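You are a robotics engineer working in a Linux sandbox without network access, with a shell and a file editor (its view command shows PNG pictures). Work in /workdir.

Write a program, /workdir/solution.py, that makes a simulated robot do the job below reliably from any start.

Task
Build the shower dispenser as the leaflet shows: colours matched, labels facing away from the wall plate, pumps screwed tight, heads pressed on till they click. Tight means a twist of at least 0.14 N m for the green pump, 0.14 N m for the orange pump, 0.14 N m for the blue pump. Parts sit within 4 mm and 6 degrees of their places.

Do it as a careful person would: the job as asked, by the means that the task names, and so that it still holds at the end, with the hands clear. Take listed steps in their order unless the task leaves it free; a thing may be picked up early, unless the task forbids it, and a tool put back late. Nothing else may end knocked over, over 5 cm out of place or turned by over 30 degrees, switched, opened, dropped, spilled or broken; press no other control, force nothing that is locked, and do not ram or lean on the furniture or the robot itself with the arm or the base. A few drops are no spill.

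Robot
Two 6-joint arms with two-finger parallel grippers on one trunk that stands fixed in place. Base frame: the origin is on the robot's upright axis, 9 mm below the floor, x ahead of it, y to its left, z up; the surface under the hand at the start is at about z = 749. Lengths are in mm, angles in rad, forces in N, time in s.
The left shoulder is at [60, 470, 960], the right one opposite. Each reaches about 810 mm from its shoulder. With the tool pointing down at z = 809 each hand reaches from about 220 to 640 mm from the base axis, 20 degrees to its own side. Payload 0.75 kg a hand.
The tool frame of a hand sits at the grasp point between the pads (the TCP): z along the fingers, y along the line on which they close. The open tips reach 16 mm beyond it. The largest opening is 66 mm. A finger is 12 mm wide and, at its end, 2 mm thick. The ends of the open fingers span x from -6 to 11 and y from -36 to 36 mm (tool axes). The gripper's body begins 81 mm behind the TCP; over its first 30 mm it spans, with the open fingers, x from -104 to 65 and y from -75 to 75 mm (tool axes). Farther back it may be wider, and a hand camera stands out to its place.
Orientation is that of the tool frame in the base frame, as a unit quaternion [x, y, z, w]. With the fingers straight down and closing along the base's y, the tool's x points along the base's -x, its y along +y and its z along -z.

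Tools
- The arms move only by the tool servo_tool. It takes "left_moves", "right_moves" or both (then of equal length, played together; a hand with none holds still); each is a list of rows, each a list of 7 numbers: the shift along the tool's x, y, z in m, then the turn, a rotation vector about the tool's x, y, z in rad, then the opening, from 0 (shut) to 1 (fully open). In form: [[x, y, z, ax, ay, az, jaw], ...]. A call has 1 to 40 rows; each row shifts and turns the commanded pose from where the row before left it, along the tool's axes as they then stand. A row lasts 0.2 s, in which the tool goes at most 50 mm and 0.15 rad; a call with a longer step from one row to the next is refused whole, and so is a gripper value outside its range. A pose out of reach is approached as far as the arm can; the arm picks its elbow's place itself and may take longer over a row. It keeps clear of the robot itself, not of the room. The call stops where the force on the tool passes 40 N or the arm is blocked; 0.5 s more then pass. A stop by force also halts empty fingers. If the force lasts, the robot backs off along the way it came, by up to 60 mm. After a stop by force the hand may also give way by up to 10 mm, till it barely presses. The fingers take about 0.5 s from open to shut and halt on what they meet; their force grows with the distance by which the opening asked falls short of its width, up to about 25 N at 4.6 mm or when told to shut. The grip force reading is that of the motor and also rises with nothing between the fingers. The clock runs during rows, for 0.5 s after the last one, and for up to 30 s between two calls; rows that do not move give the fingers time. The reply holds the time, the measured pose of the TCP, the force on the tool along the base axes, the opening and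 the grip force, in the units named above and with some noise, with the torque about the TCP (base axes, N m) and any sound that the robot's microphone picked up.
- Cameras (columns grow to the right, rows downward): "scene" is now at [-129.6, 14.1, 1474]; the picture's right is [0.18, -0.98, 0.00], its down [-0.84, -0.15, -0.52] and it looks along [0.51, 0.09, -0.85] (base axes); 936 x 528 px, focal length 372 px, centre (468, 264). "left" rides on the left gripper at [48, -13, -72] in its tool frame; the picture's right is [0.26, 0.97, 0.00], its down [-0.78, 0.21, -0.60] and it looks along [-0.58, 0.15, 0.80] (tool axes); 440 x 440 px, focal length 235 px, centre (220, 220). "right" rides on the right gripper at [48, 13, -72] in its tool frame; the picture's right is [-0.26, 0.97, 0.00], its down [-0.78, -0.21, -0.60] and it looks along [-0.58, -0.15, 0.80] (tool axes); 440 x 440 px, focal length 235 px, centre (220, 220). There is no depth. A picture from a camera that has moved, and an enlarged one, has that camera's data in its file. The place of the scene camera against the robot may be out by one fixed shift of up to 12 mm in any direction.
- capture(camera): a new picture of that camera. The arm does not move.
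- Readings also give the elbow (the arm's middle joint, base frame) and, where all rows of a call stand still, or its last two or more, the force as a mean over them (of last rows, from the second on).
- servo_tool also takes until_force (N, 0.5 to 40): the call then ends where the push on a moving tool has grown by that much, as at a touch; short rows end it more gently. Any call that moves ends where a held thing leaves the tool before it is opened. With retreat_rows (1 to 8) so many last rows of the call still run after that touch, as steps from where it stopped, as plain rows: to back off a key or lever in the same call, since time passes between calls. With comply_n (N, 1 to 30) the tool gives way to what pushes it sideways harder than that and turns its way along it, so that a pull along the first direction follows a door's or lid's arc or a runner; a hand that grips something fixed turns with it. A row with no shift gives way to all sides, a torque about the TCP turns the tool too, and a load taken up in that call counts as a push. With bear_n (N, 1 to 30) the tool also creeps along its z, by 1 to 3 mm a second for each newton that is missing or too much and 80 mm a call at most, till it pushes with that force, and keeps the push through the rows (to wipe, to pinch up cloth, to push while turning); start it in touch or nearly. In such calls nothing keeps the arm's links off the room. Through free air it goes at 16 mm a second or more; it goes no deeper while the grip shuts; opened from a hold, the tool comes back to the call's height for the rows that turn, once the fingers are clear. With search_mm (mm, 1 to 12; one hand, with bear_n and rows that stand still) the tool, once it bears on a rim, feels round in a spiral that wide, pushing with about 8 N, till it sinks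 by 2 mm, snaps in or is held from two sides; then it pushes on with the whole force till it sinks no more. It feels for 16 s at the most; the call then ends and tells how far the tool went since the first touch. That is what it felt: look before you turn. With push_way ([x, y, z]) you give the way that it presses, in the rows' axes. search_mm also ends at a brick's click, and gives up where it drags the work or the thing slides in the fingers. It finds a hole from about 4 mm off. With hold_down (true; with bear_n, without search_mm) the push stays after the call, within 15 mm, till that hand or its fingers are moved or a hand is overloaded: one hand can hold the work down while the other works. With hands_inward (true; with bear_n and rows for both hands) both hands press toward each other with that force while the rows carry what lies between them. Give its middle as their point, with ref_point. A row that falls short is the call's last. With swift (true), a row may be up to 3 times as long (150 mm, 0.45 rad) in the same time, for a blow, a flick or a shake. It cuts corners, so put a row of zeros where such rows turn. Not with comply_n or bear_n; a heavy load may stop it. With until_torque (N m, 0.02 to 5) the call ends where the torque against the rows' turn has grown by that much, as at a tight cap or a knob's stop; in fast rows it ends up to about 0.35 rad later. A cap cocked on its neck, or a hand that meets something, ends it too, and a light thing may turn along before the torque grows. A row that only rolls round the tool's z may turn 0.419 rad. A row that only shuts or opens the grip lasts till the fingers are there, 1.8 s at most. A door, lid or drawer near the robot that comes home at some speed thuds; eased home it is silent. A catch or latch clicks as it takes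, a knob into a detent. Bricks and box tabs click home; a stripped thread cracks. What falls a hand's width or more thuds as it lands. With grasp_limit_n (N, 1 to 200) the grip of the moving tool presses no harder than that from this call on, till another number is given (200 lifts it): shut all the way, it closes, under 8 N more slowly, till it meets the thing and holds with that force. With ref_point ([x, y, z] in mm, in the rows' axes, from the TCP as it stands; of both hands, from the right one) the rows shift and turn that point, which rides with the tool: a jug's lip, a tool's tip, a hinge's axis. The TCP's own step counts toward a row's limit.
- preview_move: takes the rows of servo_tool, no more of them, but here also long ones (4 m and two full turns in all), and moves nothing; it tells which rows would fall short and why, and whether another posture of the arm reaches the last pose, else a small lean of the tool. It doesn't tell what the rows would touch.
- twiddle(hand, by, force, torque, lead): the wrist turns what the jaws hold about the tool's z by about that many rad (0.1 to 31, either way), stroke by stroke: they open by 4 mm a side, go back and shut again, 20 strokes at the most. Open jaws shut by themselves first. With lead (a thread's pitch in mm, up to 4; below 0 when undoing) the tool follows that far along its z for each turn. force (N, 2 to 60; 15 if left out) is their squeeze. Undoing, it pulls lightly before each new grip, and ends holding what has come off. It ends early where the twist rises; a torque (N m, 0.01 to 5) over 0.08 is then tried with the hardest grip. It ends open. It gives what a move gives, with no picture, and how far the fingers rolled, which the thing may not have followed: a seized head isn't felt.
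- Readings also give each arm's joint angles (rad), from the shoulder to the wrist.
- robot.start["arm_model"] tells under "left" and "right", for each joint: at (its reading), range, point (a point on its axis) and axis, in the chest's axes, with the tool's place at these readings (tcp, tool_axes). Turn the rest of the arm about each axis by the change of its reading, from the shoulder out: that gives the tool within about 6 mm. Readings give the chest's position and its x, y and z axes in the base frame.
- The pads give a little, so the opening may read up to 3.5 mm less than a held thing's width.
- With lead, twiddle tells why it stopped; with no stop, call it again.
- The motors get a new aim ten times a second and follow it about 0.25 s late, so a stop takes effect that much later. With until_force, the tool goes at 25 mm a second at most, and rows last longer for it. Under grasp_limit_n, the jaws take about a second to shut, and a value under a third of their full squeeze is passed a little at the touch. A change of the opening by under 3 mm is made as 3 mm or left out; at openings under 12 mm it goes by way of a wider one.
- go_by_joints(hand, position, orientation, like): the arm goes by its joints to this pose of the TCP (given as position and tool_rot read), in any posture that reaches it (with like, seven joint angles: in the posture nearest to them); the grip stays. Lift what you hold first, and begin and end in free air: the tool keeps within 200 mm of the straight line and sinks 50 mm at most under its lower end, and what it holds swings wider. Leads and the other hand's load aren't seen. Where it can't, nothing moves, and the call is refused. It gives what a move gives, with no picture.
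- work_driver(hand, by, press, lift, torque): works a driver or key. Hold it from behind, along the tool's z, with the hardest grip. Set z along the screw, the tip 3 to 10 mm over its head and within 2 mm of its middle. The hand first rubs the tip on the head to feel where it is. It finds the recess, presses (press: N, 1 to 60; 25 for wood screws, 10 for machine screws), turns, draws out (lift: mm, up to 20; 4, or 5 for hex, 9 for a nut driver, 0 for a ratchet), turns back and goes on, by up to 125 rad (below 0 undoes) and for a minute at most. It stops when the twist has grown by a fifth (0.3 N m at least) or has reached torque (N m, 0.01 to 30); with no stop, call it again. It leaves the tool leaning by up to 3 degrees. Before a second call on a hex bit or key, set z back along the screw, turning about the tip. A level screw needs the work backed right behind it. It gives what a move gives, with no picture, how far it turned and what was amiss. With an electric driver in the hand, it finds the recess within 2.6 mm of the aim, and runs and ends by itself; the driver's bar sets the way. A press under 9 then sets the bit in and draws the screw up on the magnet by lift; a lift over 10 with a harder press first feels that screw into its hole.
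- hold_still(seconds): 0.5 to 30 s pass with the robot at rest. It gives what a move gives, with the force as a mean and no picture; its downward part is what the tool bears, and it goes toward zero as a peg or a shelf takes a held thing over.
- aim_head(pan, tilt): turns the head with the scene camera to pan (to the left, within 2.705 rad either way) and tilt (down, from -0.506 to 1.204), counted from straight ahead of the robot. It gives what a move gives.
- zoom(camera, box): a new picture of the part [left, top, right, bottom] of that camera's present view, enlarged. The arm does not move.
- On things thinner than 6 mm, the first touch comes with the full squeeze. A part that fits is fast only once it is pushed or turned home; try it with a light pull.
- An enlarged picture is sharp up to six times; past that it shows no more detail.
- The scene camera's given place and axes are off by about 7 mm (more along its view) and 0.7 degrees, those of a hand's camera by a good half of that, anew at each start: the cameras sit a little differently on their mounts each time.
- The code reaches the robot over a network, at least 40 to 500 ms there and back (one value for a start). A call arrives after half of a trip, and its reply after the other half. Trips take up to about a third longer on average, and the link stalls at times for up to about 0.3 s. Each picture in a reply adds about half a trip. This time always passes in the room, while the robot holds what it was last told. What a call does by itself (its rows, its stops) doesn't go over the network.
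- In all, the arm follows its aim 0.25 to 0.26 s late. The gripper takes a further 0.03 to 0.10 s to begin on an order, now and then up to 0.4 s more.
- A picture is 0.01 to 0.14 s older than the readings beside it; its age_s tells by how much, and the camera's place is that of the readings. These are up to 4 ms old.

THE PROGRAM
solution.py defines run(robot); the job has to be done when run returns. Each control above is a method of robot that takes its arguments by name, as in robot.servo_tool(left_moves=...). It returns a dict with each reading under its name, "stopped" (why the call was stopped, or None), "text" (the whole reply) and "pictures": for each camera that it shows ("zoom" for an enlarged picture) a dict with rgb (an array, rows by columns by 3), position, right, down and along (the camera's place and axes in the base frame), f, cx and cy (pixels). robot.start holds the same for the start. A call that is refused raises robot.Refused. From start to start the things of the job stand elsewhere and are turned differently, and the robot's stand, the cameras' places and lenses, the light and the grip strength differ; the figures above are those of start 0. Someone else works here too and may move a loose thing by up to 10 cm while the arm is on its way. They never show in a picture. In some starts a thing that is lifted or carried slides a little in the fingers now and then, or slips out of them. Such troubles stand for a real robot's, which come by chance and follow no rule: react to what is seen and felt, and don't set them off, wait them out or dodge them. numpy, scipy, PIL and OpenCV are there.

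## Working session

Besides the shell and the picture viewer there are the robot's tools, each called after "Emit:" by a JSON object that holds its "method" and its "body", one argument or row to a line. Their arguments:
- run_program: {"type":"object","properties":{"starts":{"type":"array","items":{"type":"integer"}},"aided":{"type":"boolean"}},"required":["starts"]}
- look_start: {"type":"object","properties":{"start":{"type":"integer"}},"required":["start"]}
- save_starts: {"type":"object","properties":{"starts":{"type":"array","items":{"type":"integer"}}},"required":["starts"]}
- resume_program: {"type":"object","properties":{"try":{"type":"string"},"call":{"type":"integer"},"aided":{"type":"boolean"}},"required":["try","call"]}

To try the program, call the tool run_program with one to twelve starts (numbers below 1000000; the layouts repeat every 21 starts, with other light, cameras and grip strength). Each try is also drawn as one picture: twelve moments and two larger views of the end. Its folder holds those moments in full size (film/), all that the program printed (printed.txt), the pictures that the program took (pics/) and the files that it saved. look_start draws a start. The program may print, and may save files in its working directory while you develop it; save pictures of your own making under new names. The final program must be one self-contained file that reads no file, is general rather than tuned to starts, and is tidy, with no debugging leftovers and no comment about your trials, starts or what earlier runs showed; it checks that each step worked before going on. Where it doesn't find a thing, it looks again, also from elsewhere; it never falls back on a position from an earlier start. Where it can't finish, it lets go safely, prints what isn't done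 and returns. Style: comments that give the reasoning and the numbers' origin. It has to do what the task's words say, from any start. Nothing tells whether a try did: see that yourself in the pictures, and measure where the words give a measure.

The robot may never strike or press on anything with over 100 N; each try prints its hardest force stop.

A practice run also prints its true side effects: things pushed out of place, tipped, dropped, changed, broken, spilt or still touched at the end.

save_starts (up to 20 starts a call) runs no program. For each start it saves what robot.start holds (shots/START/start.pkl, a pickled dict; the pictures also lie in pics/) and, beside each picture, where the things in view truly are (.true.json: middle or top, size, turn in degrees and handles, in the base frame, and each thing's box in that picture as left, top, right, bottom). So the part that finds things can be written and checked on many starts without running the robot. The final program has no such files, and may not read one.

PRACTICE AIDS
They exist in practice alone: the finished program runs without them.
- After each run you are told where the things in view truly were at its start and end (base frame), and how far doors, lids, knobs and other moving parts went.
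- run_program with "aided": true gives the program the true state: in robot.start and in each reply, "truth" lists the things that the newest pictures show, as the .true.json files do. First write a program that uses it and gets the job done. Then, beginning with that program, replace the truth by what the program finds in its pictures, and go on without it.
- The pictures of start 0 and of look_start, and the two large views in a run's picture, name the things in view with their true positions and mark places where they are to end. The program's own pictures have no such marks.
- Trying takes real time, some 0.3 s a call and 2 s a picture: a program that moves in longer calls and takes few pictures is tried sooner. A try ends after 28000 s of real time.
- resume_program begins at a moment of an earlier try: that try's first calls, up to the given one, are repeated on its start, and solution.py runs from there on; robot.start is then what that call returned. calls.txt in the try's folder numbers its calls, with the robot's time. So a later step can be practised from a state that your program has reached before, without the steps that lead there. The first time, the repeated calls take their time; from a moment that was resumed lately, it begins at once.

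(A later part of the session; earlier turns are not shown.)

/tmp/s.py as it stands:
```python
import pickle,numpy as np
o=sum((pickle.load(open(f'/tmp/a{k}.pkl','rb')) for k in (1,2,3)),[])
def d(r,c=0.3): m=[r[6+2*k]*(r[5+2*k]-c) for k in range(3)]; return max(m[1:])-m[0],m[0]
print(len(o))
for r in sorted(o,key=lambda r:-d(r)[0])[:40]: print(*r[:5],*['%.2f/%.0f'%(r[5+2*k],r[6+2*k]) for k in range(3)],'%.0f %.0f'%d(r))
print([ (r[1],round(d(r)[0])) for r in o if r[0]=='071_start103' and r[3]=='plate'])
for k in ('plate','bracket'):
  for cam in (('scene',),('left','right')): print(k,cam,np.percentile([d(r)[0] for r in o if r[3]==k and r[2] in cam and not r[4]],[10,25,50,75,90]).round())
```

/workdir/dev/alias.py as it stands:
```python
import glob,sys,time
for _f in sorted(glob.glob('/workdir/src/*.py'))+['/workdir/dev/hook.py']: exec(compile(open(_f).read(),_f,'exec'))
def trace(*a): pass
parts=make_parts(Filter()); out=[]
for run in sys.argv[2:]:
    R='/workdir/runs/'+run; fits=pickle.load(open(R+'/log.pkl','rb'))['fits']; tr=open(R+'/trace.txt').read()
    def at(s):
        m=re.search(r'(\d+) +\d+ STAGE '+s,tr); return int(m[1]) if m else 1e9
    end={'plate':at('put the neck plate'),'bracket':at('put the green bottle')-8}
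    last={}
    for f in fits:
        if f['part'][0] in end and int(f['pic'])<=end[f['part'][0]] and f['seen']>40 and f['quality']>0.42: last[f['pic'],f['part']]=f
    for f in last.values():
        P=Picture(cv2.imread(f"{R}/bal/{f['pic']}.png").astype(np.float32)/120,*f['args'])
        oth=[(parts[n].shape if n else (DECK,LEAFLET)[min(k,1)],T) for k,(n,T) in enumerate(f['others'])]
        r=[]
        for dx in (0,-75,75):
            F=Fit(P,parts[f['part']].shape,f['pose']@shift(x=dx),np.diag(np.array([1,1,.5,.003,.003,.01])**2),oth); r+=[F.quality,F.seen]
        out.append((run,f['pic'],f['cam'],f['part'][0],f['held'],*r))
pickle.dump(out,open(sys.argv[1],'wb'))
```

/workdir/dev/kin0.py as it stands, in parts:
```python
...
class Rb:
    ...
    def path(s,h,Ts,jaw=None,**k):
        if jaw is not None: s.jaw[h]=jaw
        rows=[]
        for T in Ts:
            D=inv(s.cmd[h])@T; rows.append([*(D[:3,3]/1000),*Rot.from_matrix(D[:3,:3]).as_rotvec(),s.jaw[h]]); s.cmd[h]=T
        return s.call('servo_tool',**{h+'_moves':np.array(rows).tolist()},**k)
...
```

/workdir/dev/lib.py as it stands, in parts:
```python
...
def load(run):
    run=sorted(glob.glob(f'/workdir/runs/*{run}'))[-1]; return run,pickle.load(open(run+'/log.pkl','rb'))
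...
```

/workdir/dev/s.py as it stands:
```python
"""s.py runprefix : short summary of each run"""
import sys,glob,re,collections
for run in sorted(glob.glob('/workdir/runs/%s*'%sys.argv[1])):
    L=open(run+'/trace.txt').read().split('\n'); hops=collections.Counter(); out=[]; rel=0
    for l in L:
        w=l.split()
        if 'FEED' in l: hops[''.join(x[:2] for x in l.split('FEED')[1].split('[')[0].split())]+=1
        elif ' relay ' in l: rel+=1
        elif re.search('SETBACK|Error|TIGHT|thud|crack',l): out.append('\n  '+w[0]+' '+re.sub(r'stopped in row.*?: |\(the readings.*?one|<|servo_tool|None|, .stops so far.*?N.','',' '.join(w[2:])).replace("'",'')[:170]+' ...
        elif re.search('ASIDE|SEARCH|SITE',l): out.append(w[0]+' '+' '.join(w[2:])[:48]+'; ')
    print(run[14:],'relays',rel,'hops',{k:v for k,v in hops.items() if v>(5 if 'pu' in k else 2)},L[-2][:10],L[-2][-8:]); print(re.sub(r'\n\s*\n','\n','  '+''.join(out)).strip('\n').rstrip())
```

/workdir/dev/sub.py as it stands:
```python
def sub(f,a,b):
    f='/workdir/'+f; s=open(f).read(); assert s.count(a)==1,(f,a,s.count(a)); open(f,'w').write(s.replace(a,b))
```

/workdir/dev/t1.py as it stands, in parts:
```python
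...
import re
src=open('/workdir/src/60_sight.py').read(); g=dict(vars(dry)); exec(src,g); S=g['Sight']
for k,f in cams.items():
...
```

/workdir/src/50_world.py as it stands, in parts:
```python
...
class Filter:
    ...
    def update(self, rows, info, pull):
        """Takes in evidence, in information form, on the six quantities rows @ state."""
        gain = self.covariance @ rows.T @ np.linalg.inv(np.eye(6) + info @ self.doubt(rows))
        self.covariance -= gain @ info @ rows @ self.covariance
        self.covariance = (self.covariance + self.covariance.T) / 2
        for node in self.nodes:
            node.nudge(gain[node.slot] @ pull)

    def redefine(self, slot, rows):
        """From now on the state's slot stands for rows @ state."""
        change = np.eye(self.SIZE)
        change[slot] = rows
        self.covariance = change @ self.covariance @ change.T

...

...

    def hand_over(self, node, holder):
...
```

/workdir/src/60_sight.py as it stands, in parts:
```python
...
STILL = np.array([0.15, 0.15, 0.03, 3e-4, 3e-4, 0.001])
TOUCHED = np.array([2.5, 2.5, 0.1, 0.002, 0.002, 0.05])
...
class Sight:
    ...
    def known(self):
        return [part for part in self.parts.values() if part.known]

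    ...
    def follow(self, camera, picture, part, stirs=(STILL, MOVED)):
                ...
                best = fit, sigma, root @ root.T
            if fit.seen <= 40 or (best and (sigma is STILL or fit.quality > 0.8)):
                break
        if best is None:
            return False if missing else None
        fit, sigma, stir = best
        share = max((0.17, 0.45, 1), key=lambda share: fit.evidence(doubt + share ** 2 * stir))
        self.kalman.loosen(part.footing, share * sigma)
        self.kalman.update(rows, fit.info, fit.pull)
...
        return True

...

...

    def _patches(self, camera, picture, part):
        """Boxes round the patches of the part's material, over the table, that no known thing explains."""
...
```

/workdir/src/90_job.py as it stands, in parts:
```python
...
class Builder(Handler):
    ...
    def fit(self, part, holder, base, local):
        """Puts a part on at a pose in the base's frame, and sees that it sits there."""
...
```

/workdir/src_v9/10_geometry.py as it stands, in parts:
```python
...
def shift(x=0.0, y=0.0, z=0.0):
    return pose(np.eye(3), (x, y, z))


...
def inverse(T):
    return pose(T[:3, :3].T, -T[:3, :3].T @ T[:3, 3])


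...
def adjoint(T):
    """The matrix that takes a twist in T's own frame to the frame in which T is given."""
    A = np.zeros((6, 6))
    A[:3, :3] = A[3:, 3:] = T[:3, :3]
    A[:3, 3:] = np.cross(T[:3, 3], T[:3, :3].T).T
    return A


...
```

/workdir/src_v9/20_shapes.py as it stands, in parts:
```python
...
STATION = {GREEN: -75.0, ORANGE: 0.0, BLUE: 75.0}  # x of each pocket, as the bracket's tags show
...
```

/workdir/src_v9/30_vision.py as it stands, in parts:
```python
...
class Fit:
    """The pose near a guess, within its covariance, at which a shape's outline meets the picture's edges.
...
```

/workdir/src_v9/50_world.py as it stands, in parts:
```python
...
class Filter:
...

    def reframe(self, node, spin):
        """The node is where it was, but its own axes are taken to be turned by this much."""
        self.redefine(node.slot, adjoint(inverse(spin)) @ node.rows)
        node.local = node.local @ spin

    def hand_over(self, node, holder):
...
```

```bash
cd /workdir; grep -c "_slide_by_pitch" src/60_sight.py; cat > /tmp/e.py <<'EOF'
import sys; sys.path.insert(0,'dev')
from sub import sub
sub('src/60_sight.py','''        self.kalman.update(rows, fit.info, fit.pull)
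        return True

''','''        self.kalman.update(rows, fit.info, fit.pull)
        built_in = any(other.holder is part for other in self.known()) or part.footing is not part and stirs[0] is STILL
        if part.kind in ("plate", "bracket") and not built_in:
            self._slide_by_pitch(picture, part, fit)
        return True

    def _slide_by_pitch(self, picture, part, fit):
        """Holes and pockets repeat, so a part that was shoved by their pitch still fits fairly well where it was.
        The map slides it along if that explains more outline than chance would (0.3 of it), by half an end's 54 mm."""
        def merit(x):
            slid = Fit(picture, part.shape, fit.pose @ shift(x), np.diag(0.4 * TOUCHED) ** 2, fit.others)
            return slid.seen * (slid.quality - 0.3) - 27 * (x != 0)

        self.kalman.reframe(part, shift(max(STATION.values(), key=merit)))

''')
sub('src/50_world.py','''    def reframe(self, node, spin):
        """The node is where it was, but its own axes are taken to be turned by this much."""
        self.redefine(node.slot, adjoint(inverse(spin)) @ node.rows)
        node.local = node.local @ spin
''','''    def reframe(self, node, change):
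        """What was seen of the node holds, but its own frame is taken to be turned or shifted by this much."""
        self.redefine(node.slot, adjoint(inverse(change)) @ node.rows)
        node.local = node.local @ change
''')
EOF
grep -q "_slide_by_pitch" src/60_sight.py || python3 /tmp/e.py; dev/r.sh 071_start103/state_253 6 8
```

```text
0
2843 lines
```

Emit:
{"method": "resume_program", "body": {
  "try": "071_start103",
  "call": 253
}}

```text
start 103: the program ran to its end; ended at 523 s after 57 calls; force stops 0; side effects: none; picture: runs/072_start103/film.png
truly, at the start (base frame, mm): dispenser bracket middle [432.0, -99.0, 783.0], turned 69.0 degrees; shampoo bottle middle [647.0, -60.0, 821.0], turned -80.0 degrees; green collar middle [617.0, 122.0, 753.0], turned 127.0 degrees; conditioner bottle middle [525.0, 181.0, 821.0], turned 13.0 degrees; orange collar middle [516.0, 101.0, 753.0], turned 140.0 degrees; body wash bottle middle [610.0, -183.0, 821.0], turned 162.0 degrees; blue collar middle [461.0, 446.0, 753.0], turned -161.0 degrees; neck plate middle [336.0, 113.0, 756.0], turned 75.0 degrees; green pump middle [278.0, -92.0, 760.0], turned 74.0 degrees; green pump head middle [607.0, -290.0, 757.0], turned -41.0 degrees; orange pump middle [280.0, -200.0, 761.0], turned -121.0 degrees; orange pump head middle [261.0, -370.0, 757.0], turned 17.0 degrees; blue pump middle [379.0, -308.0, 761.0], turned -127.0 degrees; blue pump head middle [507.0, -344.0, 757.0], turned -44.0 degrees
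truly, at the end (base frame, mm): dispenser bracket middle [333.0, 128.0, 783.0], turned 75.0 degrees; shampoo bottle middle [315.0, 54.0, 825.0], turned 75.0 degrees; green collar middle [316.0, 54.0, 876.0], turned 67.0 degrees; conditioner bottle middle [334.0, 127.0, 825.0], turned 75.0 degrees; orange collar middle [516.0, 101.0, 753.0], turned 140.0 degrees; body wash bottle middle [353.0, 200.0, 825.0], turned 76.0 degrees; blue collar middle [461.0, 446.0, 753.0], turned -161.0 degrees; neck plate middle [334.0, 126.0, 863.0], turned 76.0 degrees; green pump middle [278.0, -92.0, 760.0], turned 74.0 degrees; green pump head middle [607.0, -290.0, 757.0], turned -41.0 degrees; orange pump middle [276.0, -198.0, 760.0], turned 172.0 degrees; orange pump head middle [261.0, -370.0, 757.0], turned 17.0 degrees; blue pump middle [382.0, -311.0, 760.0], turned -60.0 degrees; blue pump head middle [507.0, -344.0, 757.0], turned -44.0 degrees
```

```bash
cd /workdir/dev; sed "s/end={.*/end={'bracket':at('put the blue pump in')}; b=at('put the green bottle')/; s/and f\['seen'\]>40/and int(f['pic'])>b and f['seen']>40/" alias.py > alias2.py; (python3 alias2.py /tmp/a1.pkl 062_start82 071_start95 071_start96 071_start98 071_start99 & python3 alias2.py /tmp/a2.pkl 071_start100 071_start101 071_start102 071_start105 071_start106 & python3 alias2.py /tmp/a3.pkl 065_start88 065_start89 065_start90 065_start91 065_start92 & wait); python3 /tmp/s.py 2>/dev/null | head -10
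```

```text
690
071_start105 264 scene bracket False 0.46/256 0.61/214 0.44/233 25 41
071_start105 260 scene bracket False 0.45/261 0.59/214 0.46/219 22 40
071_start105 288 scene bracket False 0.39/258 0.51/221 0.36/220 21 24
071_start105 319 scene bracket False 0.49/251 0.59/222 0.47/235 18 47
071_start105 292 scene bracket False 0.48/256 0.60/209 0.41/217 17 47
071_start105 347 scene bracket False 0.50/247 0.60/220 0.46/226 17 50
071_start105 350 scene bracket False 0.48/260 0.57/218 0.46/227 13 47
071_start96 409 right bracket False 0.47/126 0.57/119 0.45/71 11 22
065_start92 386 left bracket False 0.71/131 0.75/74 0.63/187 7 54
```

```bash
cd /workdir; cat > /tmp/e.py <<'EOF'
import sys; sys.path.insert(0,'dev')
from sub import sub
sub('src/60_sight.py','''by half an end's 54 mm.''','''by most of an end's 54 mm.''')
sub('src/60_sight.py','''- 27 * (x != 0)''','''- 40 * (x != 0)''')
EOF
python3 /tmp/e.py; python3 dev/build.py
```

```text
2838 lines
```

Emit:
{"method": "run_program", "body": {
  "starts": [103,107,108,109,110,111,112,113,114,115]
}}

```text
start 103: the program ran to its end; ended at 1544 s after 882 calls; force stops 0; side effects: none; picture: runs/073_start103/film.png
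truly, at the start (base frame, mm): dispenser bracket middle [432.0, -99.0, 783.0], turned 69.0 degrees; shampoo bottle middle [647.0, -60.0, 821.0], turned -80.0 degrees; green collar middle [617.0, 122.0, 753.0], turned 127.0 degrees; conditioner bottle middle [525.0, 181.0, 821.0], turned 13.0 degrees; orange collar middle [516.0, 101.0, 753.0], turned 140.0 degrees; body wash bottle middle [610.0, -183.0, 821.0], turned 162.0 degrees; blue collar middle [461.0, 446.0, 753.0], turned -161.0 degrees; neck plate middle [336.0, 113.0, 756.0], turned 75.0 degrees; green pump middle [278.0, -92.0, 760.0], turned 74.0 degrees; green pump head middle [607.0, -290.0, 757.0], turned -41.0 degrees; orange pump middle [280.0, -200.0, 761.0], turned -121.0 degrees; orange pump head middle [261.0, -370.0, 757.0], turned 17.0 degrees; blue pump middle [379.0, -308.0, 761.0], turned -127.0 degrees; blue pump head middle [507.0, -344.0, 757.0], turned -44.0 degrees
truly, at the end (base frame, mm): dispenser bracket middle [332.0, 127.0, 783.0], turned 75.0 degrees; shampoo bottle middle [313.0, 55.0, 825.0], turned 74.0 degrees; green collar middle [313.0, 56.0, 876.0], turned -142.0 degrees; conditioner bottle middle [333.0, 127.0, 825.0], turned 74.0 degrees; orange collar middle [334.0, 128.0, 876.0], turned -143.0 degrees; body wash bottle middle [354.0, 198.0, 825.0], turned 73.0 degrees; blue collar middle [354.0, 199.0, 876.0], turned 117.0 degrees; neck plate middle [334.0, 127.0, 863.0], turned -106.0 degrees; green pump middle [313.0, 55.0, 846.0], turned -58.0 degrees; green pump head middle [324.0, 52.0, 921.0], turned 73.0 degrees; orange pump middle [333.0, 127.0, 845.0], turned 59.0 degrees; orange pump head middle [345.0, 124.0, 921.0], turned 75.0 degrees; blue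 pump middle [354.0, 198.0, 845.0], turned 112.0 degrees; blue pump head middle [365.0, 195.0, 921.0], turned 74.0 degrees
The dispenser is built.

start 107: the program ran to its end; ended at 1471 s after 815 calls; force stops 0; side effects: none; picture: runs/073_start107/film.png
truly, at the start (base frame, mm): dispenser bracket middle [583.0, 32.0, 778.0], turned -101.0 degrees; shampoo bottle middle [419.0, 307.0, 815.0], turned -10.0 degrees; green collar middle [247.0, 452.0, 747.0], turned 160.0 degrees; conditioner bottle middle [541.0, 396.0, 815.0], turned 35.0 degrees; orange collar middle [322.0, 119.0, 747.0], turned 164.0 degrees; body wash bottle middle [585.0, 225.0, 815.0], turned 30.0 degrees; blue collar middle [481.0, 104.0, 747.0], turned -23.0 degrees; neck plate middle [449.0, -84.0, 751.0], turned -108.0 degrees; green pump middle [395.0, -123.0, 762.0], turned 79.0 degrees; green pump head middle [424.0, 230.0, 752.0], turned 155.0 degrees; orange pump middle [398.0, -247.0, 755.0], turned 16.0 degrees; orange pump head middle [604.0, -178.0, 752.0], turned -12.0 degrees; blue pump middle [592.0, -312.0, 755.0], turned 97.0 degrees; blue pump head middle [402.0, -356.0, 752.0], turned 12.0 degrees
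truly, at the end (base frame, mm): dispenser bracket middle [335.0, 117.0, 778.0], turned -90.0 degrees; shampoo bottle middle [333.0, 192.0, 819.0], turned -91.0 degrees; green collar middle [333.0, 192.0, 870.0], turned -140.0 degrees; conditioner bottle middle [332.0, 118.0, 819.0], turned -91.0 degrees; orange collar middle [332.0, 117.0, 870.0], turned 167.0 degrees; body wash bottle middle [332.0, 42.0, 819.0], turned -91.0 degrees; blue collar middle [332.0, 42.0, 870.0], turned -54.0 degrees; neck plate middle [332.0, 118.0, 858.0], turned -90.0 degrees; green pump middle [333.0, 192.0, 840.0], turned -153.0 degrees; green pump head middle [321.0, 193.0, 915.0], turned -91.0 degrees; orange pump middle [332.0, 118.0, 841.0], turned -24.0 degrees; orange pump head middle [321.0, 118.0, 917.0], turned -91.0 degrees; blue pump middle [332.0, 42.0, 840.0], turned -120.0 degrees; blue pump head middle [320.0, 42.0, 915.0], turned -89.0 degrees
The dispenser is built.

start 108: the program ran to its end; ended at 1556 s after 905 calls; force stops 0; side effects: none; picture: runs/073_start108/film.png
truly, at the start (base frame, mm): dispenser bracket middle [416.0, 90.0, 772.0], turned -82.0 degrees; shampoo bottle middle [302.0, 292.0, 809.0], turned -64.0 degrees; green collar middle [220.0, 137.0, 741.0], turned 170.0 degrees; conditioner bottle middle [327.0, 478.0, 809.0], turned 151.0 degrees; orange collar middle [211.0, 297.0, 741.0], turned -116.0 degrees; body wash bottle middle [562.0, 160.0, 809.0], turned 51.0 degrees; blue collar middle [489.0, 379.0, 741.0], turned 140.0 degrees; neck plate middle [298.0, -2.0, 745.0], turned -104.0 degrees; green pump middle [462.0, -454.0, 748.0], turned 178.0 degrees; green pump head middle [375.0, -193.0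, 746.0], turned -145.0 degrees; orange pump middle [242.0, -93.0, 749.0], turned 77.0 degrees; orange pump head middle [627.0, -61.0, 746.0], turned 90.0 degrees; blue pump middle [290.0, -104.0, 757.0], turned -151.0 degrees; blue pump head middle [399.0, -306.0, 746.0], turned -169.0 degrees; dispenser leaflet middle [763.0, 144.0, 869.0], turned -84.0 degrees
truly, at the end (base frame, mm): dispenser bracket middle [373.0, 121.0, 772.0], turned 58.0 degrees; shampoo bottle middle [334.0, 57.0, 813.0], turned 58.0 degrees; green collar middle [334.0, 57.0, 864.0], turned -156.0 degrees; conditioner bottle middle [374.0, 120.0, 813.0], turned 58.0 degrees; orange collar middle [374.0, 120.0, 864.0], turned -15.0 degrees; body wash bottle middle [415.0, 184.0, 813.0], turned 57.0 degrees; blue collar middle [415.0, 183.0, 864.0], turned 59.0 degrees; neck plate middle [374.0, 120.0, 852.0], turned -123.0 degrees; green pump middle [334.0, 57.0, 834.0], turned -55.0 degrees; green pump head middle [344.0, 51.0, 909.0], turned 57.0 degrees; orange pump middle [374.0, 120.0, 834.0], turned 103.0 degrees; orange pump head middle [384.0, 114.0, 909.0], turned 58.0 degrees; blue pump middle [415.0, 184.0, 834.0], turned -25.0 degrees; blue pump head middle [424.0, 178.0, 909.0], turned 58.0 degrees
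The dispenser is built.

start 109: the program ran to its end; ended at 1428 s after 828 calls; force stops 0; side effects: none; picture: runs/073_start109/film.png
truly, at the start (base frame, mm): dispenser bracket middle [475.0, -60.0, 778.0], turned 1.0 degrees; shampoo bottle middle [317.0, 155.0, 816.0], turned -155.0 degrees; green collar middle [505.0, -179.0, 748.0], turned -7.0 degrees; conditioner bottle middle [406.0, 153.0, 816.0], turned 103.0 degrees; orange collar middle [566.0, 38.0, 748.0], turned -86.0 degrees; body wash bottle middle [372.0, 57.0, 816.0], turned -108.0 degrees; blue collar middle [493.0, 267.0, 748.0], turned 118.0 degrees; neck plate middle [367.0, -225.0, 751.0], turned -129.0 degrees; green pump middle [411.0, -592.0, 755.0], turned -169.0 degrees; green pump head middle [323.0, -520.0, 752.0], turned 158.0 degrees; orange pump middle [511.0, -194.0, 756.0], turned -27.0 degrees; blue pump middle [320.0, -536.0, 764.0], turned -69.0 degrees; blue pump head middle [501.0, -245.0, 752.0], turned 112.0 degrees; dispenser leaflet middle [736.0, -159.0, 876.0], turned -88.0 degrees
truly, at the end (base frame, mm): dispenser bracket middle [324.0, -142.0, 778.0], turned -99.0 degrees; shampoo bottle middle [336.0, -68.0, 820.0], turned -99.0 degrees; green collar middle [335.0, -68.0, 871.0], turned -15.0 degrees; conditioner bottle middle [323.0, -143.0, 820.0], turned -100.0 degrees; orange collar middle [323.0, -143.0, 871.0], turned -101.0 degrees; body wash bottle middle [310.0, -216.0, 820.0], turned -100.0 degrees; blue collar middle [310.0, -216.0, 871.0], turned -28.0 degrees; neck plate middle [323.0, -143.0, 858.0], turned 80.0 degrees; green pump middle [336.0, -68.0, 840.0], turned 112.0 degrees; green pump head middle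 [324.0, -66.0, 916.0], turned -101.0 degrees; orange pump middle [323.0, -143.0, 840.0], turned -34.0 degrees; orange pump head middle [311.0, -141.0, 916.0], turned -98.0 degrees; blue pump middle [310.0, -216.0, 840.0], turned -119.0 degrees; blue pump head middle [299.0, -214.0, 916.0], turned -100.0 degrees
The dispenser is built.

start 110: the program ran to its end; ended at 1393 s after 814 calls; force stops 0; side effects: none; picture: runs/073_start110/film.png
truly, at the start (base frame, mm): dispenser bracket middle [457.0, 85.0, 781.0], turned 148.0 degrees; shampoo bottle middle [639.0, 84.0, 818.0], turned 141.0 degrees; green collar middle [655.0, 224.0, 750.0], turned -168.0 degrees; conditioner bottle middle [626.0, 427.0, 818.0], turned -14.0 degrees; orange collar middle [366.0, 409.0, 750.0], turned -38.0 degrees; body wash bottle middle [445.0, 524.0, 818.0], turned -153.0 degrees; blue collar middle [445.0, 265.0, 750.0], turned 55.0 degrees; neck plate middle [478.0, -165.0, 754.0], turned 10.0 degrees; green pump middle [596.0, -480.0, 757.0], turned 157.0 degrees; green pump head middle [474.0, -423.0, 755.0], turned 25.0 degrees; orange pump middle [440.0, -208.0, 764.0], turned -112.0 degrees; orange pump head middle [417.0, -57.0, 755.0], turned 97.0 degrees; blue pump middle [540.0, -444.0, 758.0], turned 126.0 degrees; blue pump head middle [612.0, -377.0, 755.0], turned 120.0 degrees
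truly, at the end (base frame, mm): dispenser bracket middle [395.0, 177.0, 781.0], turned 90.0 degrees; shampoo bottle middle [398.0, 101.0, 822.0], turned 90.0 degrees; green collar middle [398.0, 101.0, 873.0], turned 115.0 degrees; conditioner bottle middle [397.0, 177.0, 822.0], turned 89.0 degrees; orange collar middle [396.0, 177.0, 873.0], turned -12.0 degrees; body wash bottle middle [396.0, 252.0, 822.0], turned 89.0 degrees; blue collar middle [396.0, 251.0, 873.0], turned -62.0 degrees; neck plate middle [397.0, 177.0, 861.0], turned 91.0 degrees; green pump middle [398.0, 101.0, 843.0], turned -167.0 degrees; green pump head middle [409.0, 101.0, 918.0], turned 90.0 degrees; orange pump middle [397.0, 177.0, 843.0], turned 147.0 degrees; orange pump head middle [408.0, 176.0, 918.0], turned 89.0 degrees; blue pump middle [396.0, 252.0, 843.0], turned 97.0 degrees; blue pump head middle [408.0, 252.0, 918.0], turned 91.0 degrees
Trying to stand the bracket within reach: the bracket has left the fingers
Trying to stand the bracket within reach: the bracket has moved
The dispenser is built.

start 111: the program ran to its end; ended at 1509 s after 866 calls; force stops 0; side effects: none; picture: runs/073_start111/film.png
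truly, at the start (base frame, mm): dispenser bracket middle [432.0, -138.0, 784.0], turned 84.0 degrees; shampoo bottle middle [619.0, 394.0, 822.0], turned 81.0 degrees; green collar middle [396.0, 253.0, 754.0], turned -141.0 degrees; conditioner bottle middle [300.0, 318.0, 822.0], turned -113.0 degrees; orange collar middle [571.0, 150.0, 754.0], turned 139.0 degrees; body wash bottle middle [539.0, 53.0, 822.0], turned 176.0 degrees; blue collar middle [527.0, -74.0, 754.0], turned 174.0 degrees; neck plate middle [292.0, 74.0, 757.0], turned 85.0 degrees; green pump middle [344.0, -174.0, 761.0], turned 137.0 degrees; green pump head middle [385.0, -324.0, 758.0], turned 13.0 degrees; orange pump middle [459.0, -463.0, 761.0], turned -47.0 degrees; orange pump head middle [407.0, -461.0, 758.0], turned 91.0 degrees; blue pump middle [633.0, -337.0, 761.0], turned 157.0 degrees; blue pump head middle [383.0, 68.0, 758.0], turned 95.0 degrees
truly, at the end (base frame, mm): dispenser bracket middle [360.0, -169.0, 784.0], turned 60.0 degrees; shampoo bottle middle [323.0, -235.0, 826.0], turned 59.0 degrees; green collar middle [324.0, -234.0, 877.0], turned -49.0 degrees; conditioner bottle middle [362.0, -170.0, 826.0], turned 58.0 degrees; orange collar middle [362.0, -169.0, 877.0], turned 110.0 degrees; body wash bottle middle [400.0, -105.0, 826.0], turned 59.0 degrees; blue collar middle [400.0, -105.0, 877.0], turned 53.0 degrees; neck plate middle [362.0, -169.0, 864.0], turned -120.0 degrees; green pump middle [323.0, -235.0, 846.0], turned -3.0 degrees; green pump head middle [333.0, -240.0, 922.0], turned 62.0 degrees; orange pump middle [362.0, -170.0, 846.0], turned -78.0 degrees; orange pump head middle [371.0, -176.0, 922.0], turned 59.0 degrees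; blue pump middle [400.0, -105.0, 846.0], turned 143.0 degrees; blue pump head middle [409.0, -111.0, 922.0], turned 59.0 degrees
Trying to put the orange collar on: the orange collar has turned too far in the fingers
The dispenser is built.

start 112: the program ran to its end; ended at 1475 s after 849 calls; force stops 0; side effects: none; picture: runs/073_start112/film.png
truly, at the start (base frame, mm): dispenser bracket middle [500.0, 5.0, 783.0], turned -89.0 degrees; shampoo bottle middle [557.0, 211.0, 820.0], turned -53.0 degrees; green collar middle [473.0, 179.0, 752.0], turned -14.0 degrees; conditioner bottle middle [532.0, 323.0, 820.0], turned 104.0 degrees; body wash bottle middle [633.0, -37.0, 820.0], turned -90.0 degrees; blue collar middle [403.0, 296.0, 752.0], turned 107.0 degrees; neck plate middle [357.0, 99.0, 756.0], turned 91.0 degrees; green pump middle [627.0, -320.0, 760.0], turned -133.0 degrees; green pump head middle [415.0, -290.0, 757.0], turned 45.0 degrees; orange pump middle [354.0, -333.0, 760.0], turned 1.0 degrees; orange pump head middle [310.0, -98.0, 757.0], turned 162.0 degrees; blue pump middle [315.0, -19.0, 759.0], turned -147.0 degrees; blue pump head middle [631.0, -148.0, 757.0], turned 14.0 degrees
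truly, at the end (base frame, mm): dispenser bracket middle [437.0, 416.0, 783.0], turned 15.0 degrees; shampoo bottle middle [365.0, 396.0, 824.0], turned 14.0 degrees; green collar middle [365.0, 396.0, 875.0], turned -140.0 degrees; conditioner bottle middle [438.0, 415.0, 824.0], turned 14.0 degrees; orange collar middle [438.0, 414.0, 875.0], turned -129.0 degrees; body wash bottle middle [510.0, 433.0, 824.0], turned 13.0 degrees; blue collar middle [510.0, 432.0, 875.0], turned -150.0 degrees; neck plate middle [437.0, 414.0, 863.0], turned 14.0 degrees; green pump middle [365.0, 396.0, 845.0], turned 92.0 degrees; green pump head middle [368.0, 385.0, 920.0], turned 15.0 degrees; orange pump middle [438.0, 415.0, 845.0], turned 31.0 degrees; orange pump head middle [441.0, 404.0, 920.0], turned 14.0 degrees; blue pump middle [510.0, 433.0, 845.0], turned 48.0 degrees; blue pump head middle [513.0, 422.0, 920.0], turned 14.0 degrees
The dispenser is built.

start 113: the program ran to its end; ended at 1607 s after 814 calls; force stops 0; side effects: none; picture: runs/073_start113/film.png
truly, at the start (base frame, mm): dispenser bracket middle [553.0, -83.0, 775.0], turned 104.0 degrees; shampoo bottle middle [593.0, 234.0, 813.0], turned -6.0 degrees; green collar middle [412.0, 137.0, 745.0], turned -20.0 degrees; conditioner bottle middle [341.0, 225.0, 813.0], turned -8.0 degrees; orange collar middle [418.0, 335.0, 745.0], turned -57.0 degrees; body wash bottle middle [558.0, 89.0, 813.0], turned -165.0 degrees; blue collar middle [646.0, 385.0, 745.0], turned -7.0 degrees; neck plate middle [333.0, -12.0, 748.0], turned 113.0 degrees; green pump head middle [532.0, -278.0, 749.0], turned -99.0 degrees; orange pump middle [326.0, -256.0, 753.0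], turned -58.0 degrees; orange pump head middle [390.0, -544.0, 749.0], turned -32.0 degrees; blue pump middle [385.0, -378.0, 753.0], turned -175.0 degrees; blue pump head middle [554.0, -521.0, 749.0], turned 70.0 degrees
truly, at the end (base frame, mm): dispenser bracket middle [341.0, -120.0, 775.0], turned 88.0 degrees; shampoo bottle middle [341.0, -195.0, 817.0], turned 88.0 degrees; green collar middle [341.0, -195.0, 868.0], turned 62.0 degrees; conditioner bottle middle [342.0, -120.0, 817.0], turned 88.0 degrees; orange collar middle [342.0, -120.0, 868.0], turned 31.0 degrees; body wash bottle middle [345.0, -46.0, 817.0], turned 88.0 degrees; blue collar middle [345.0, -45.0, 868.0], turned -56.0 degrees; neck plate middle [343.0, -120.0, 855.0], turned 88.0 degrees; green pump middle [341.0, -195.0, 837.0], turned -80.0 degrees; green pump head middle [352.0, -195.0, 913.0], turned 88.0 degrees; orange pump middle [342.0, -120.0, 838.0], turned 85.0 degrees; orange pump head middle [354.0, -120.0, 913.0], turned 89.0 degrees; blue pump middle [345.0, -46.0, 837.0], turned 54.0 degrees; blue pump head middle [356.0, -46.0, 913.0], turned 88.0 degrees
The dispenser is built.

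start 114: the program ran to its end; ended at 1238 s after 750 calls; force stops 0; side effects: none; picture: runs/073_start114/film.png
truly, at the start (base frame, mm): dispenser bracket middle [551.0, 82.0, 770.0], turned 180.0 degrees; shampoo bottle middle [607.0, 496.0, 807.0], turned 97.0 degrees; green collar middle [434.0, 155.0, 739.0], turned -160.0 degrees; conditioner bottle middle [380.0, 426.0, 807.0], turned 124.0 degrees; orange collar middle [652.0, 247.0, 739.0], turned -30.0 degrees; body wash bottle middle [565.0, 283.0, 807.0], turned -1.0 degrees; blue collar middle [602.0, 349.0, 739.0], turned 4.0 degrees; neck plate middle [333.0, 225.0, 743.0], turned 95.0 degrees; green pump middle [500.0, -466.0, 747.0], turned 29.0 degrees; green pump head middle [487.0, -111.0, 744.0], turned -25.0 degrees; orange pump middle [326.0, -68.0, 747.0], turned -156.0 degrees; orange pump head middle [357.0, -410.0, 744.0], turned -38.0 degrees; blue pump middle [350.0, -293.0, 746.0], turned 177.0 degrees; blue pump head middle [470.0, -316.0, 744.0], turned -16.0 degrees
truly, at the end (base frame, mm): dispenser bracket middle [324.0, 151.0, 770.0], turned 90.0 degrees; shampoo bottle middle [327.0, 77.0, 811.0], turned 90.0 degrees; green collar middle [328.0, 77.0, 862.0], turned -23.0 degrees; conditioner bottle middle [327.0, 152.0, 811.0], turned 89.0 degrees; orange collar middle [327.0, 152.0, 862.0], turned -136.0 degrees; body wash bottle middle [327.0, 227.0, 811.0], turned 90.0 degrees; blue collar middle [326.0, 227.0, 862.0], turned 60.0 degrees; neck plate middle [327.0, 152.0, 850.0], turned 90.0 degrees; green pump middle [327.0, 77.0, 832.0], turned -54.0 degrees; green pump head middle [338.0, 77.0, 907.0], turned 89.0 degrees; orange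 pump middle [327.0, 152.0, 832.0], turned -140.0 degrees; orange pump head middle [338.0, 152.0, 908.0], turned 91.0 degrees; blue pump middle [327.0, 227.0, 832.0], turned 63.0 degrees; blue pump head middle [338.0, 227.0, 907.0], turned 90.0 degrees
The dispenser is built.

start 115: the program ran to its end; ended at 1461 s after 808 calls; force stops 0; side effects: none; picture: runs/073_start115/film.png
truly, at the start (base frame, mm): dispenser bracket middle [521.0, -9.0, 766.0], turned 95.0 degrees; shampoo bottle middle [400.0, 151.0, 803.0], turned -11.0 degrees; green collar middle [317.0, 305.0, 735.0], turned 167.0 degrees; conditioner bottle middle [349.0, 54.0, 803.0], turned 67.0 degrees; orange collar middle [574.0, 252.0, 735.0], turned -3.0 degrees; body wash bottle middle [428.0, -76.0, 803.0], turned 161.0 degrees; blue collar middle [445.0, 238.0, 735.0], turned 145.0 degrees; neck plate middle [328.0, -253.0, 739.0], turned -172.0 degrees; green pump middle [386.0, -411.0, 742.0], turned 162.0 degrees; green pump head middle [295.0, -367.0, 740.0], turned 145.0 degrees; orange pump middle [306.0, -542.0, 743.0], turned -81.0 degrees; orange pump head middle [422.0, -595.0, 740.0], turned -94.0 degrees; blue pump middle [590.0, -264.0, 742.0], turned 127.0 degrees; blue pump head middle [562.0, -404.0, 740.0], turned -174.0 degrees; dispenser leaflet middle [765.0, -98.0, 863.0], turned -87.0 degrees
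truly, at the end (base frame, mm): dispenser bracket middle [302.0, -166.0, 766.0], turned -90.0 degrees; shampoo bottle middle [300.0, -91.0, 807.0], turned -90.0 degrees; green collar middle [300.0, -91.0, 858.0], turned -75.0 degrees; conditioner bottle middle [299.0, -167.0, 807.0], turned -90.0 degrees; orange collar middle [300.0, -166.0, 858.0], turned -114.0 degrees; body wash bottle middle [301.0, -241.0, 807.0], turned -90.0 degrees; blue collar middle [300.0, -241.0, 858.0], turned 98.0 degrees; neck plate middle [300.0, -166.0, 846.0], turned -90.0 degrees; green pump middle [300.0, -91.0, 828.0], turned -18.0 degrees; green pump head middle [289.0, -91.0, 903.0], turned -91.0 degrees; orange pump middle [299.0, -167.0, 828.0], turned -111.0 degrees; orange pump head middle [288.0, -167.0, 903.0], turned -90.0 degrees; blue pump middle [301.0, -241.0, 828.0], turned 179.0 degrees; blue pump head middle [289.0, -241.0, 903.0], turned -89.0 degrees
The dispenser is built.
```

```bash
cd /workdir; sed -n '/STAGE screw the green/,/STAGE screw the orange/p' runs/073_start107/trace.txt | cut -c1-210 | tail -42; grep -h "SCREW" runs/073_start107/trace.txt | cut -c1-100
```

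```text
565  1003     mv l   [332. 113. 926.] miss [-0.2  1.9  0.8] [-2 -6  7 -1 -1  0] F [ 1 -3 -4] op 48.4
566  1005     mv l   [332. 111. 911.] miss [ 0.1 -1.   0.3] [ 1  5 -9 -1  8  7] F [ 1 -1  5] op 48.4
567  1006     mv l   [331. 110. 903.] miss [-0.5 -1.1 -0.4] [ 1  1 -1  4 -2 -3] F [1 0 5] op 48.4
568  1007     mv l   [332. 111. 902.] miss [-0.1  0.  -0.7] [ 0  0  3  0 -4 -1] F [ 1 -1  3] op 48.4
570  1019     mv l T [332. 112. 898.] miss [ 0.5  0.7 -0.8] [-4  1  2  5 -2 12] F [0 2 9] op 32.6
571  1020     mv l T [331. 112. 898.] miss [ 0.  -0.5 -0.5] [ 1  1  0 -1 -2  1] F [ 3 -4  8] op 32.6
573  1022     mv l   [332. 113. 923.] miss [0.4 0.6 0.1] [ 0 -3  4 -4 -4  0] F [ 1 -2 -7] op 47.6
574  1022   look l pl:0.71 bpu:0.68 opu:0.67 opu:0.69
574  1022   SCREW orange pump [ -1.1   1.1 133.7] None 0.00
576  1033     mv l   [332. 110. 922.] miss [ 0.2 -1.3 -0.2] [ 0  3 -4  3 -1 -8] F [-6 10 -2] op 47.6
577  1034     mv l   [331. 113. 909.] miss [-0.4  1.7  0.5] [ 0 -3  2 -3  5  5] F [ 1 -1  5] op 47.6
578  1035     mv l   [331. 110. 900.] miss [-0.1 -1.2 -0.2] [ 0  1 -1  4 -3 -2] F [0 0 6] op 47.6
579  1036     mv l   [330. 113. 898.] miss [-0.9  1.5 -1.8] [ 0  0  6 -1 -1 -1] F [ 1 -3  3] op 47.6
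580  1037     mv l   [331. 112. 897.] miss [-0.6  1.1 -0.7] [ 0  1  0 -1  5  3] F [-2  2  3] op 47.6
581  1038     mv l   [332. 111. 897.] miss [ 1.  -0.5 -0.2] [ 0  1  0 -3 -5  3] F [-1  2  2] op 47.6
583  1050     mv l T [332. 111. 894.] miss [ 0.2  0.1 -0.6] [-3  2 -1  7  1  8] F [-1  1  7] op 32.2
584  1051     mv l T [333. 111. 894.] miss [ 0.1  0.  -0.8] [-2  0  2  3 -4  5] F [ 1 -4  9] op 32.2
585  1052     mv l T [333. 111. 894.] miss [ 0.1  0.  -0.8] [-2  0  2  3 -4  5] F [ 1 -2  9] op 32.2
586  1053     mv l T [333. 111. 894.] miss [ 0.1  0.  -0.8] [-2  0  2  3 -4  5] F [ 2 -4  9] op 32.2
586  1053   TWIST 0.0 -0.01 -0.01
587  1054     mv l T [333. 111. 894.] miss [ 0.1  0.  -0.8] [-2  0  2  3 -4  2] F [ 2 -3  9] op 32.2
588  1055     mv l T [333. 111. 894.] miss [ 0.1  0.  -0.8] [-2  0  2  3 -4  2] F [ 3 -4 10] op 32.2
589  1056     mv l T [333. 111. 894.] miss [ 0.1  0.  -0.8] [-2  0  2  3 -4  2] F [ 2 -4 10] op 32.2
589  1056   TWIST -0.01 0.02 0.06
590  1058     mv l T [333. 111. 894.] miss [ 0.1  0.  -0.8] [-2  0  2  3 -4  5] F [ 3 -4 11] op 32.2
591  1058     mv l T [333. 111. 894.] miss [ 0.1  0.  -0.8] [-2  0  2  3 -4  5] F [ 2 -4 10] op 32.2
592  1060     mv l T [333. 111. 894.] miss [ 0.1  0.  -0.8] [-2  0  2  3 -4  5] F [ 3 -4 11] op 32.2
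592  1060   TWIST 0.04 0.04 0.04
593  1061     mv l T [332. 110. 894.] miss [-0.1 -0.2 -0.8] [-2  0  2  5 -4 10] F [ 2 -5 11] op 32.2
594  1062     mv l T [332. 110. 894.] miss [-0.1 -0.2 -0.8] [-2  0  2  5 -4 10] F [ 4 -4 12] op 32.2
595  1063     mv l T [332. 110. 894.] miss [-0.1 -0.2 -0.8] [-2  0  2  5 -4 10] F [ 3 -4 12] op 32.2
595  1063   TWIST 0.05 0.04 0.06
596  1064     mv l T [333. 111. 894.] miss [ 0.3  0.2 -0.8] [-4  0  2  7 -4 50] F [ 2 -5 11] op 32.2
597  1065     mv l T [333. 111. 894.] miss [ 0.3  0.2 -0.8] [-4  0  2  7 -4 50] F [ 2 -5 12] op 32.2
598  1066     mv l T [333. 111. 894.] miss [ 0.3  0.2 -0.8] [-4  0  2  7 -4 50] F [ 3 -4 11] op 32.2
598  1066   TWIST 0.46 0.42 0.44
599  1067     mv l T [333. 111. 894.] miss [ 0.4 -0.1 -0.2] [ 0  3 -4  0  4  0] F [-3  2  0] op 32.2
601  1069     mv l   [334. 109. 921.] miss [ 0.3 -1.5  1.5] [ 1 -1 -3  0 -3  0] F [ 2 -4 -7] op 48.2
602  1069   look l pl:0.81 gpu:0.27 gpu:0.26 bpu:0.69 opu:0.74 opu:0.74
602  1069   SCREW orange pump [ -1.    1.2 129.9] None 0.44
603  1072     mv l   [335. 109. 996.] miss [ 1.2 -0.4  0.3] [-2 -2  2  0 -7 -5] F [ 2 -2 -6] op 48.2
603  1072 STAGE screw the orange pump tight cpu 117 mem ['352', '287']
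507   870   SCREW green pump [ -0.   -0.2 135.3] None 0.00
520   904   SCREW green pump [ -0.   -0.2 133. ] None 0.00
532   935   SCREW green pump [ -0.   -0.2 129.8] None 0.00
551   966   SCREW green pump [ -0.1  -0.3 128.9] stopped in row 14 (l 0.31
563   993   SCREW orange pump [ -1.1   1.2 136.7] None 0.00
574  1022   SCREW orange pump [ -1.1   1.1 133.7] None 0.00
602  1069   SCREW orange pump [ -1.    1.2 129.9] None 0.44
615  1105   SCREW blue pump [ -0.9   0.1 134.7] None 0.00
625  1136   SCREW blue pump [ -0.9   0.1 133. ] None 0.00
635  1166   SCREW blue pump [ -0.9   0.1 130.2] None 0.00
655  1198   SCREW blue pump [ -0.9   0.1 128.8] stopped in row 13 (l 0.25
```

```bash
cd /workdir; cat src/65_arm.py
```

```text
# ---------------------------------------------------------------------------------------------
# Moving an arm
# ---------------------------------------------------------------------------------------------

# A joint stops short of its aim by its friction, and sags under the arm's weight. These figures (rad,
# and rad per N m of weight_torques) were fitted to the readings of moves in free air.
FRICTION = np.array([2.0, 3.9, 3.0, 2.5, 2.8, 2.3]) / 1000
LOAD_FRICTION = np.array([0, 1.45, 1.0, 0, 0, 0]) / 1000
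SAG = np.array([0, 2.75, 2.0, 10, 7, 0]) / 1000
STIFFNESS = np.array([43, 265, 227, 10, 37, 10])  # N m per rad
ROW_SHIFT, ROW_TURN, MOST_ROWS = 49.0, 0.147, 40  # just within servo_tool's limits
FAST, SLOW, CREEP = 44.0, 14.0, 6.0               # mm per row
EMPTY = 1.2                                       # the thinnest thing to be gripped, the wall plate, reads 3 mm


class Setback(Exception):
    """A step went wrong in a way that a fresh look and another try may mend."""


def spaced(side, waypoints, pace):
    """Joint angles along straight lines between waypoints, pace mm of tool travel apart, easing in and out."""
    rows = [0.0]
    for a, b in zip(waypoints, waypoints[1:]):
        middle = (a + b) / 2
        rate = to_twist(inverse(chain(side, middle)[2]) @ chain(side, middle + (b - a) / 100)[2]) * 100
        turning = max(np.linalg.norm(rate[3:]), abs(b - a).max())
        rows.append(rows[-1] + 1e-6 + max(np.linalg.norm(rate[:3]), 320 * turning) / pace)
    count = int(rows[-1] + 2)
    steps = np.minimum(np.minimum(np.arange(count), np.arange(count)[::-1]) + 1, 3)
    marks = np.cumsum(steps) / steps.sum() * rows[-1]
    return np.array([np.interp(marks, rows, column) for column in np.array(waypoints).T]).T


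class Arm:
    """Turns wanted joint readings into servo_tool rows, and keeps the arm's model up to date."""

    def __init__(self, robot, kalman, name):
        self.robot, self.name, self.side = robot, name, 1 if name == "right" else -1
        self.reply, self.jaw = robot.start, FULL_OPENING
        self.held = self.taken_at = None  # the part in the fingers, and the tool's pose when it was lifted
        self.model = ArmModel(kalman, self.side, self._angles())
        self.way, self.aim = np.zeros(6), self.q  # which way each joint last turned, and what it was told
        data = robot.capture(camera=name)["pictures"][name]
        mount = inverse(chain(self.side, self.q)[2]) @ camera_pose(data)
        self.camera = Camera(kalman, name, data, mount, [2.5, 2.5, 3.5, 0.006, 0.006, 0.006], self.model)

    @property
    def q(self):
        return self.model.q

    @property
    def opening(self):
        return self.reply[self.name + "_opening"]

    @property
    def twist(self):
        """The torque (N m) that the hand exerts clockwise about its fingers."""
        return -chain(self.side, self.q)[2][:3, 2] @ self.reply[self.name + "_wrist_torque"]

    def _angles(self):
        """The joint readings, which are rounded to 1 mrad, sharpened by the finer reading of the position."""
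        q = np.delete(self.reply[self.name + "_joint angles"], 2)
        points, axes, tool = chain(self.side, q)
        miss = self.reply[self.name + "_position"] - tool[:3, 3]
        return q + 0.7 * np.linalg.pinv(np.cross(axes, tool[:3, 3] - points).T) @ miss

    def _aim_for(self, q, push=0.0):
        """What to tell the joints so that they come to q, there pushing down with this force."""
        torques = weight_torques(self.side, q)
        points, axes, tool = chain(self.side, q)
        pushing = -push * np.cross(axes, tool[:3, 3] - points)[:, 2] / 1000
        way = np.clip(pushing / 0.5, -1, 1) if push else self.way
        return q + way * (FRICTION + LOAD_FRICTION * abs(torques - pushing)) - SAG * torques + pushing / STIFFNESS

    def take_reply(self, reply, touching=False):
        """Takes in the readings. Rows are steps from an aim that cannot be read; in free air the readings tell it."""
        self.reply = reply
        self.model.moved_to(self._angles())
        self.camera.opening = self.opening
        if reply["stopped"]:
            self.aim = self.q
        elif not touching:
            self.aim = self._aim_for(self.q)

    def _send(self, rows, **options):
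        try:
            return self.robot.servo_tool(**{self.name + "_moves": rows}, **options)
        except self.robot.Refused as refusal:
            self.take_reply(self.robot.hold_still(seconds=0.5))
            raise Setback(f"the {self.name} arm refused a move: {refusal}") from refusal

    def play(self, path, touching=False, pushes=0.0, **options):
        """Runs through these joint angles, a row each. Returns why the robot stopped, if it did."""
        rows, last = [], self.q
        for q, push in zip(path, np.broadcast_to(pushes, len(path))):
            moved = abs(q - last) > 5e-4
            self.way, last = np.where(moved, np.sign(q - last), self.way), np.where(moved, q, last)
            aim = self._aim_for(q, push)
            step = to_twist(inverse(chain(self.side, self.aim)[2]) @ chain(self.side, aim)[2])
            count = int(max(np.linalg.norm(step[:3]) / ROW_SHIFT, np.linalg.norm(step[3:]) / ROW_TURN)) + 1
            tools = [chain(self.side, between)[2] for between in np.linspace(self.aim, aim, count + 1)]
            for a, b in zip(tools, tools[1:]):
                step = to_twist(inverse(a) @ b)
                rows.append(np.r_[step[:3] / 1000, step[3:], self.jaw / FULL_OPENING].tolist())
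            self.aim = aim
        for first in range(0, len(rows), MOST_ROWS):
            reply = self._send(rows[first:first + MOST_ROWS], **options)
            if reply["stopped"]:
                break
        trace("play", self, path[-1], reply, touching)
        self.take_reply(reply, touching)
        return reply["stopped"]

    def move(self, waypoints, pace, touching=False):
        """Goes through these joint angles; any stop on the way is a setback."""
        if stopped := self.play(spaced(self.side, [self.q, *waypoints], pace), touching):
            raise Setback(f"the {self.name} arm was stopped: {stopped}")
        if self.held and self.opening < EMPTY:
            raise Setback(f"the {self.held.name} has left the fingers")

    def hurry(self, waypoints):
        """Moves as fast as the stop on force allows, which takes the joints' drag for a push on the tool,
        the more so with the elbow stretched or the heavy bracket in hand."""
        bend = min(q[2] for q in [self.q, *waypoints])
        heavy = self.held and self.held.kind == "bracket"
        self.move(waypoints, np.interp(bend, (0.5, 1.3), (SLOW, FAST)) * (0.5 if heavy else 1))

    def line_to(self, tool):
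        """Waypoints, 15 mm apart, on the straight line to a true pose of the tool."""
        start = self.model.pose
        twist = to_twist(inverse(start) @ tool)
        shares = np.linspace(0, 1, int(np.linalg.norm(twist[:3]) / 15) + 2)[1:]
        return [limited(self.model.solve(start @ from_twist(share * twist))) for share in shares]

    def nearest(self, tool, point, wrist_only=False):
        """Joint angles that bring a point of the tool, and less exactly its attitude, to a pose close by.

        A big joint that turns back lands a millimetre off, so small corrections are left to the wrist.
        The change is bounded, since the linear reckoning fails with the elbow stretched.
        """
        now, rows = self.model.locate()
        weigh = np.diag([1, 1, 0.4, 60, 60, 80]) @ adjoint(shift(*-carry(now, point)) @ now)
        effect, miss = weigh @ rows[:, self.model.slot][:, ArmModel.OFFSET], weigh @ to_twist(inverse(now) @ tool)
        options = []
        for used in itertools.product((0, not wrist_only), repeat=3):
            change = np.linalg.lstsq(effect * (*used, 1, 1, 1), miss, rcond=1e-4)[0]
            change = limited(self.q + change / max(abs(change).max() / 0.2, 1)) - self.q
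            doubt = (change * self.way < -5e-4) * (0.6, 1.2, 1.2, 0.2, 0.2, 0)
            options.append((np.linalg.norm(np.r_[effect @ change - miss, doubt]), self.q + change))
        return min(options, key=by_cost)[1]

    def stir(self, q, radius):
        """Swings the fingertips twice round a small circle with the wrist, while the arm aims at q."""
        angles = np.arange(15) * np.pi / 3
        swing = radius / HAND * np.interp(angles, angles[[0, 2, -2, -1]], (0.3, 1, 1, 0))
        path = np.tile(q, (len(angles), 1))
        path[:, 3:5] += np.c_[swing * np.cos(angles) / max(np.sin(q[4]), 0.4), swing * np.sin(angles)]
        if stopped := self.play(path, touching=True):
            raise Setback(f"the {self.name} arm was stopped: {stopped}")

    def set_jaw(self, opening):
        self.jaw = min(opening, FULL_OPENING)
        self.take_reply(self._send([[0] * 6 + [self.jaw / FULL_OPENING]] * 2), touching=True)

    def balls(self, q):
        """Balls in the map that cover the hand, its load and the forearm at these angles."""
        points, tool = self.model.true_chain(q)
        balls = hand_balls(self.opening if self.held else max(self.opening, self.jaw))
        if self.held:
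            skin = carry(self.held.local, self.held.shape.skin)
            balls = np.vstack([balls, np.c_[skin, np.zeros(len(skin))]])
        forearm = np.c_[np.linspace(points[3], points[2], 7), np.full(7, 42)]
        return np.vstack([np.c_[carry(tool, balls[:, :3]), balls[:, 3]], forearm])
```

```bash
cd /workdir; grep -n "JOINT_LOW\b.*=" src/40*.py | head -3; cat > /tmp/l.py <<'EOF'
import pickle,numpy as np
L=pickle.load(open('runs/073_start107/log.pkl','rb'))['log']
for k in list(range(553,562))+[569,570]+list(range(581,600)):
    n,a,r=L[k-1]
    print(k,n,len(a.get('left_moves',[])),r['t'],r['left_position'],r['left_joint angles'][-3:],r['left_wrist_torque'],r['left_opening'],[l for l in r['text'].split('\n') if 'heard' in l])
EOF
python3 /tmp/l.py; ls runs/073_start107 | grep -v state
```

```text
9:JOINT_LOW = np.array([-1.3, -1.1, 0.42, -2.8, 0.25, -2.92])
553 servo_tool 14 972.2 [336.4, 113.0, 959.6] [-0.056, 1.323, 2.826] [0.23, 0.29, 0.02] 47.8 []
bal
calls.txt
film
film.png
log.pkl
pics
printed.txt
solution.py
trace.txtTraceback (most recent call last):
  File "/tmp/l.py", line 5, in <module>
    print(k,n,len(a.get('left_moves',[])),r['t'],r['left_position'],r['left_joint angles'][-3:],r['left_wrist_torque'],r['left_opening'],[l for l in r['text'].split('\n') if 'heard' in l])
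                                          ~^^^^^
KeyError: 't'
```

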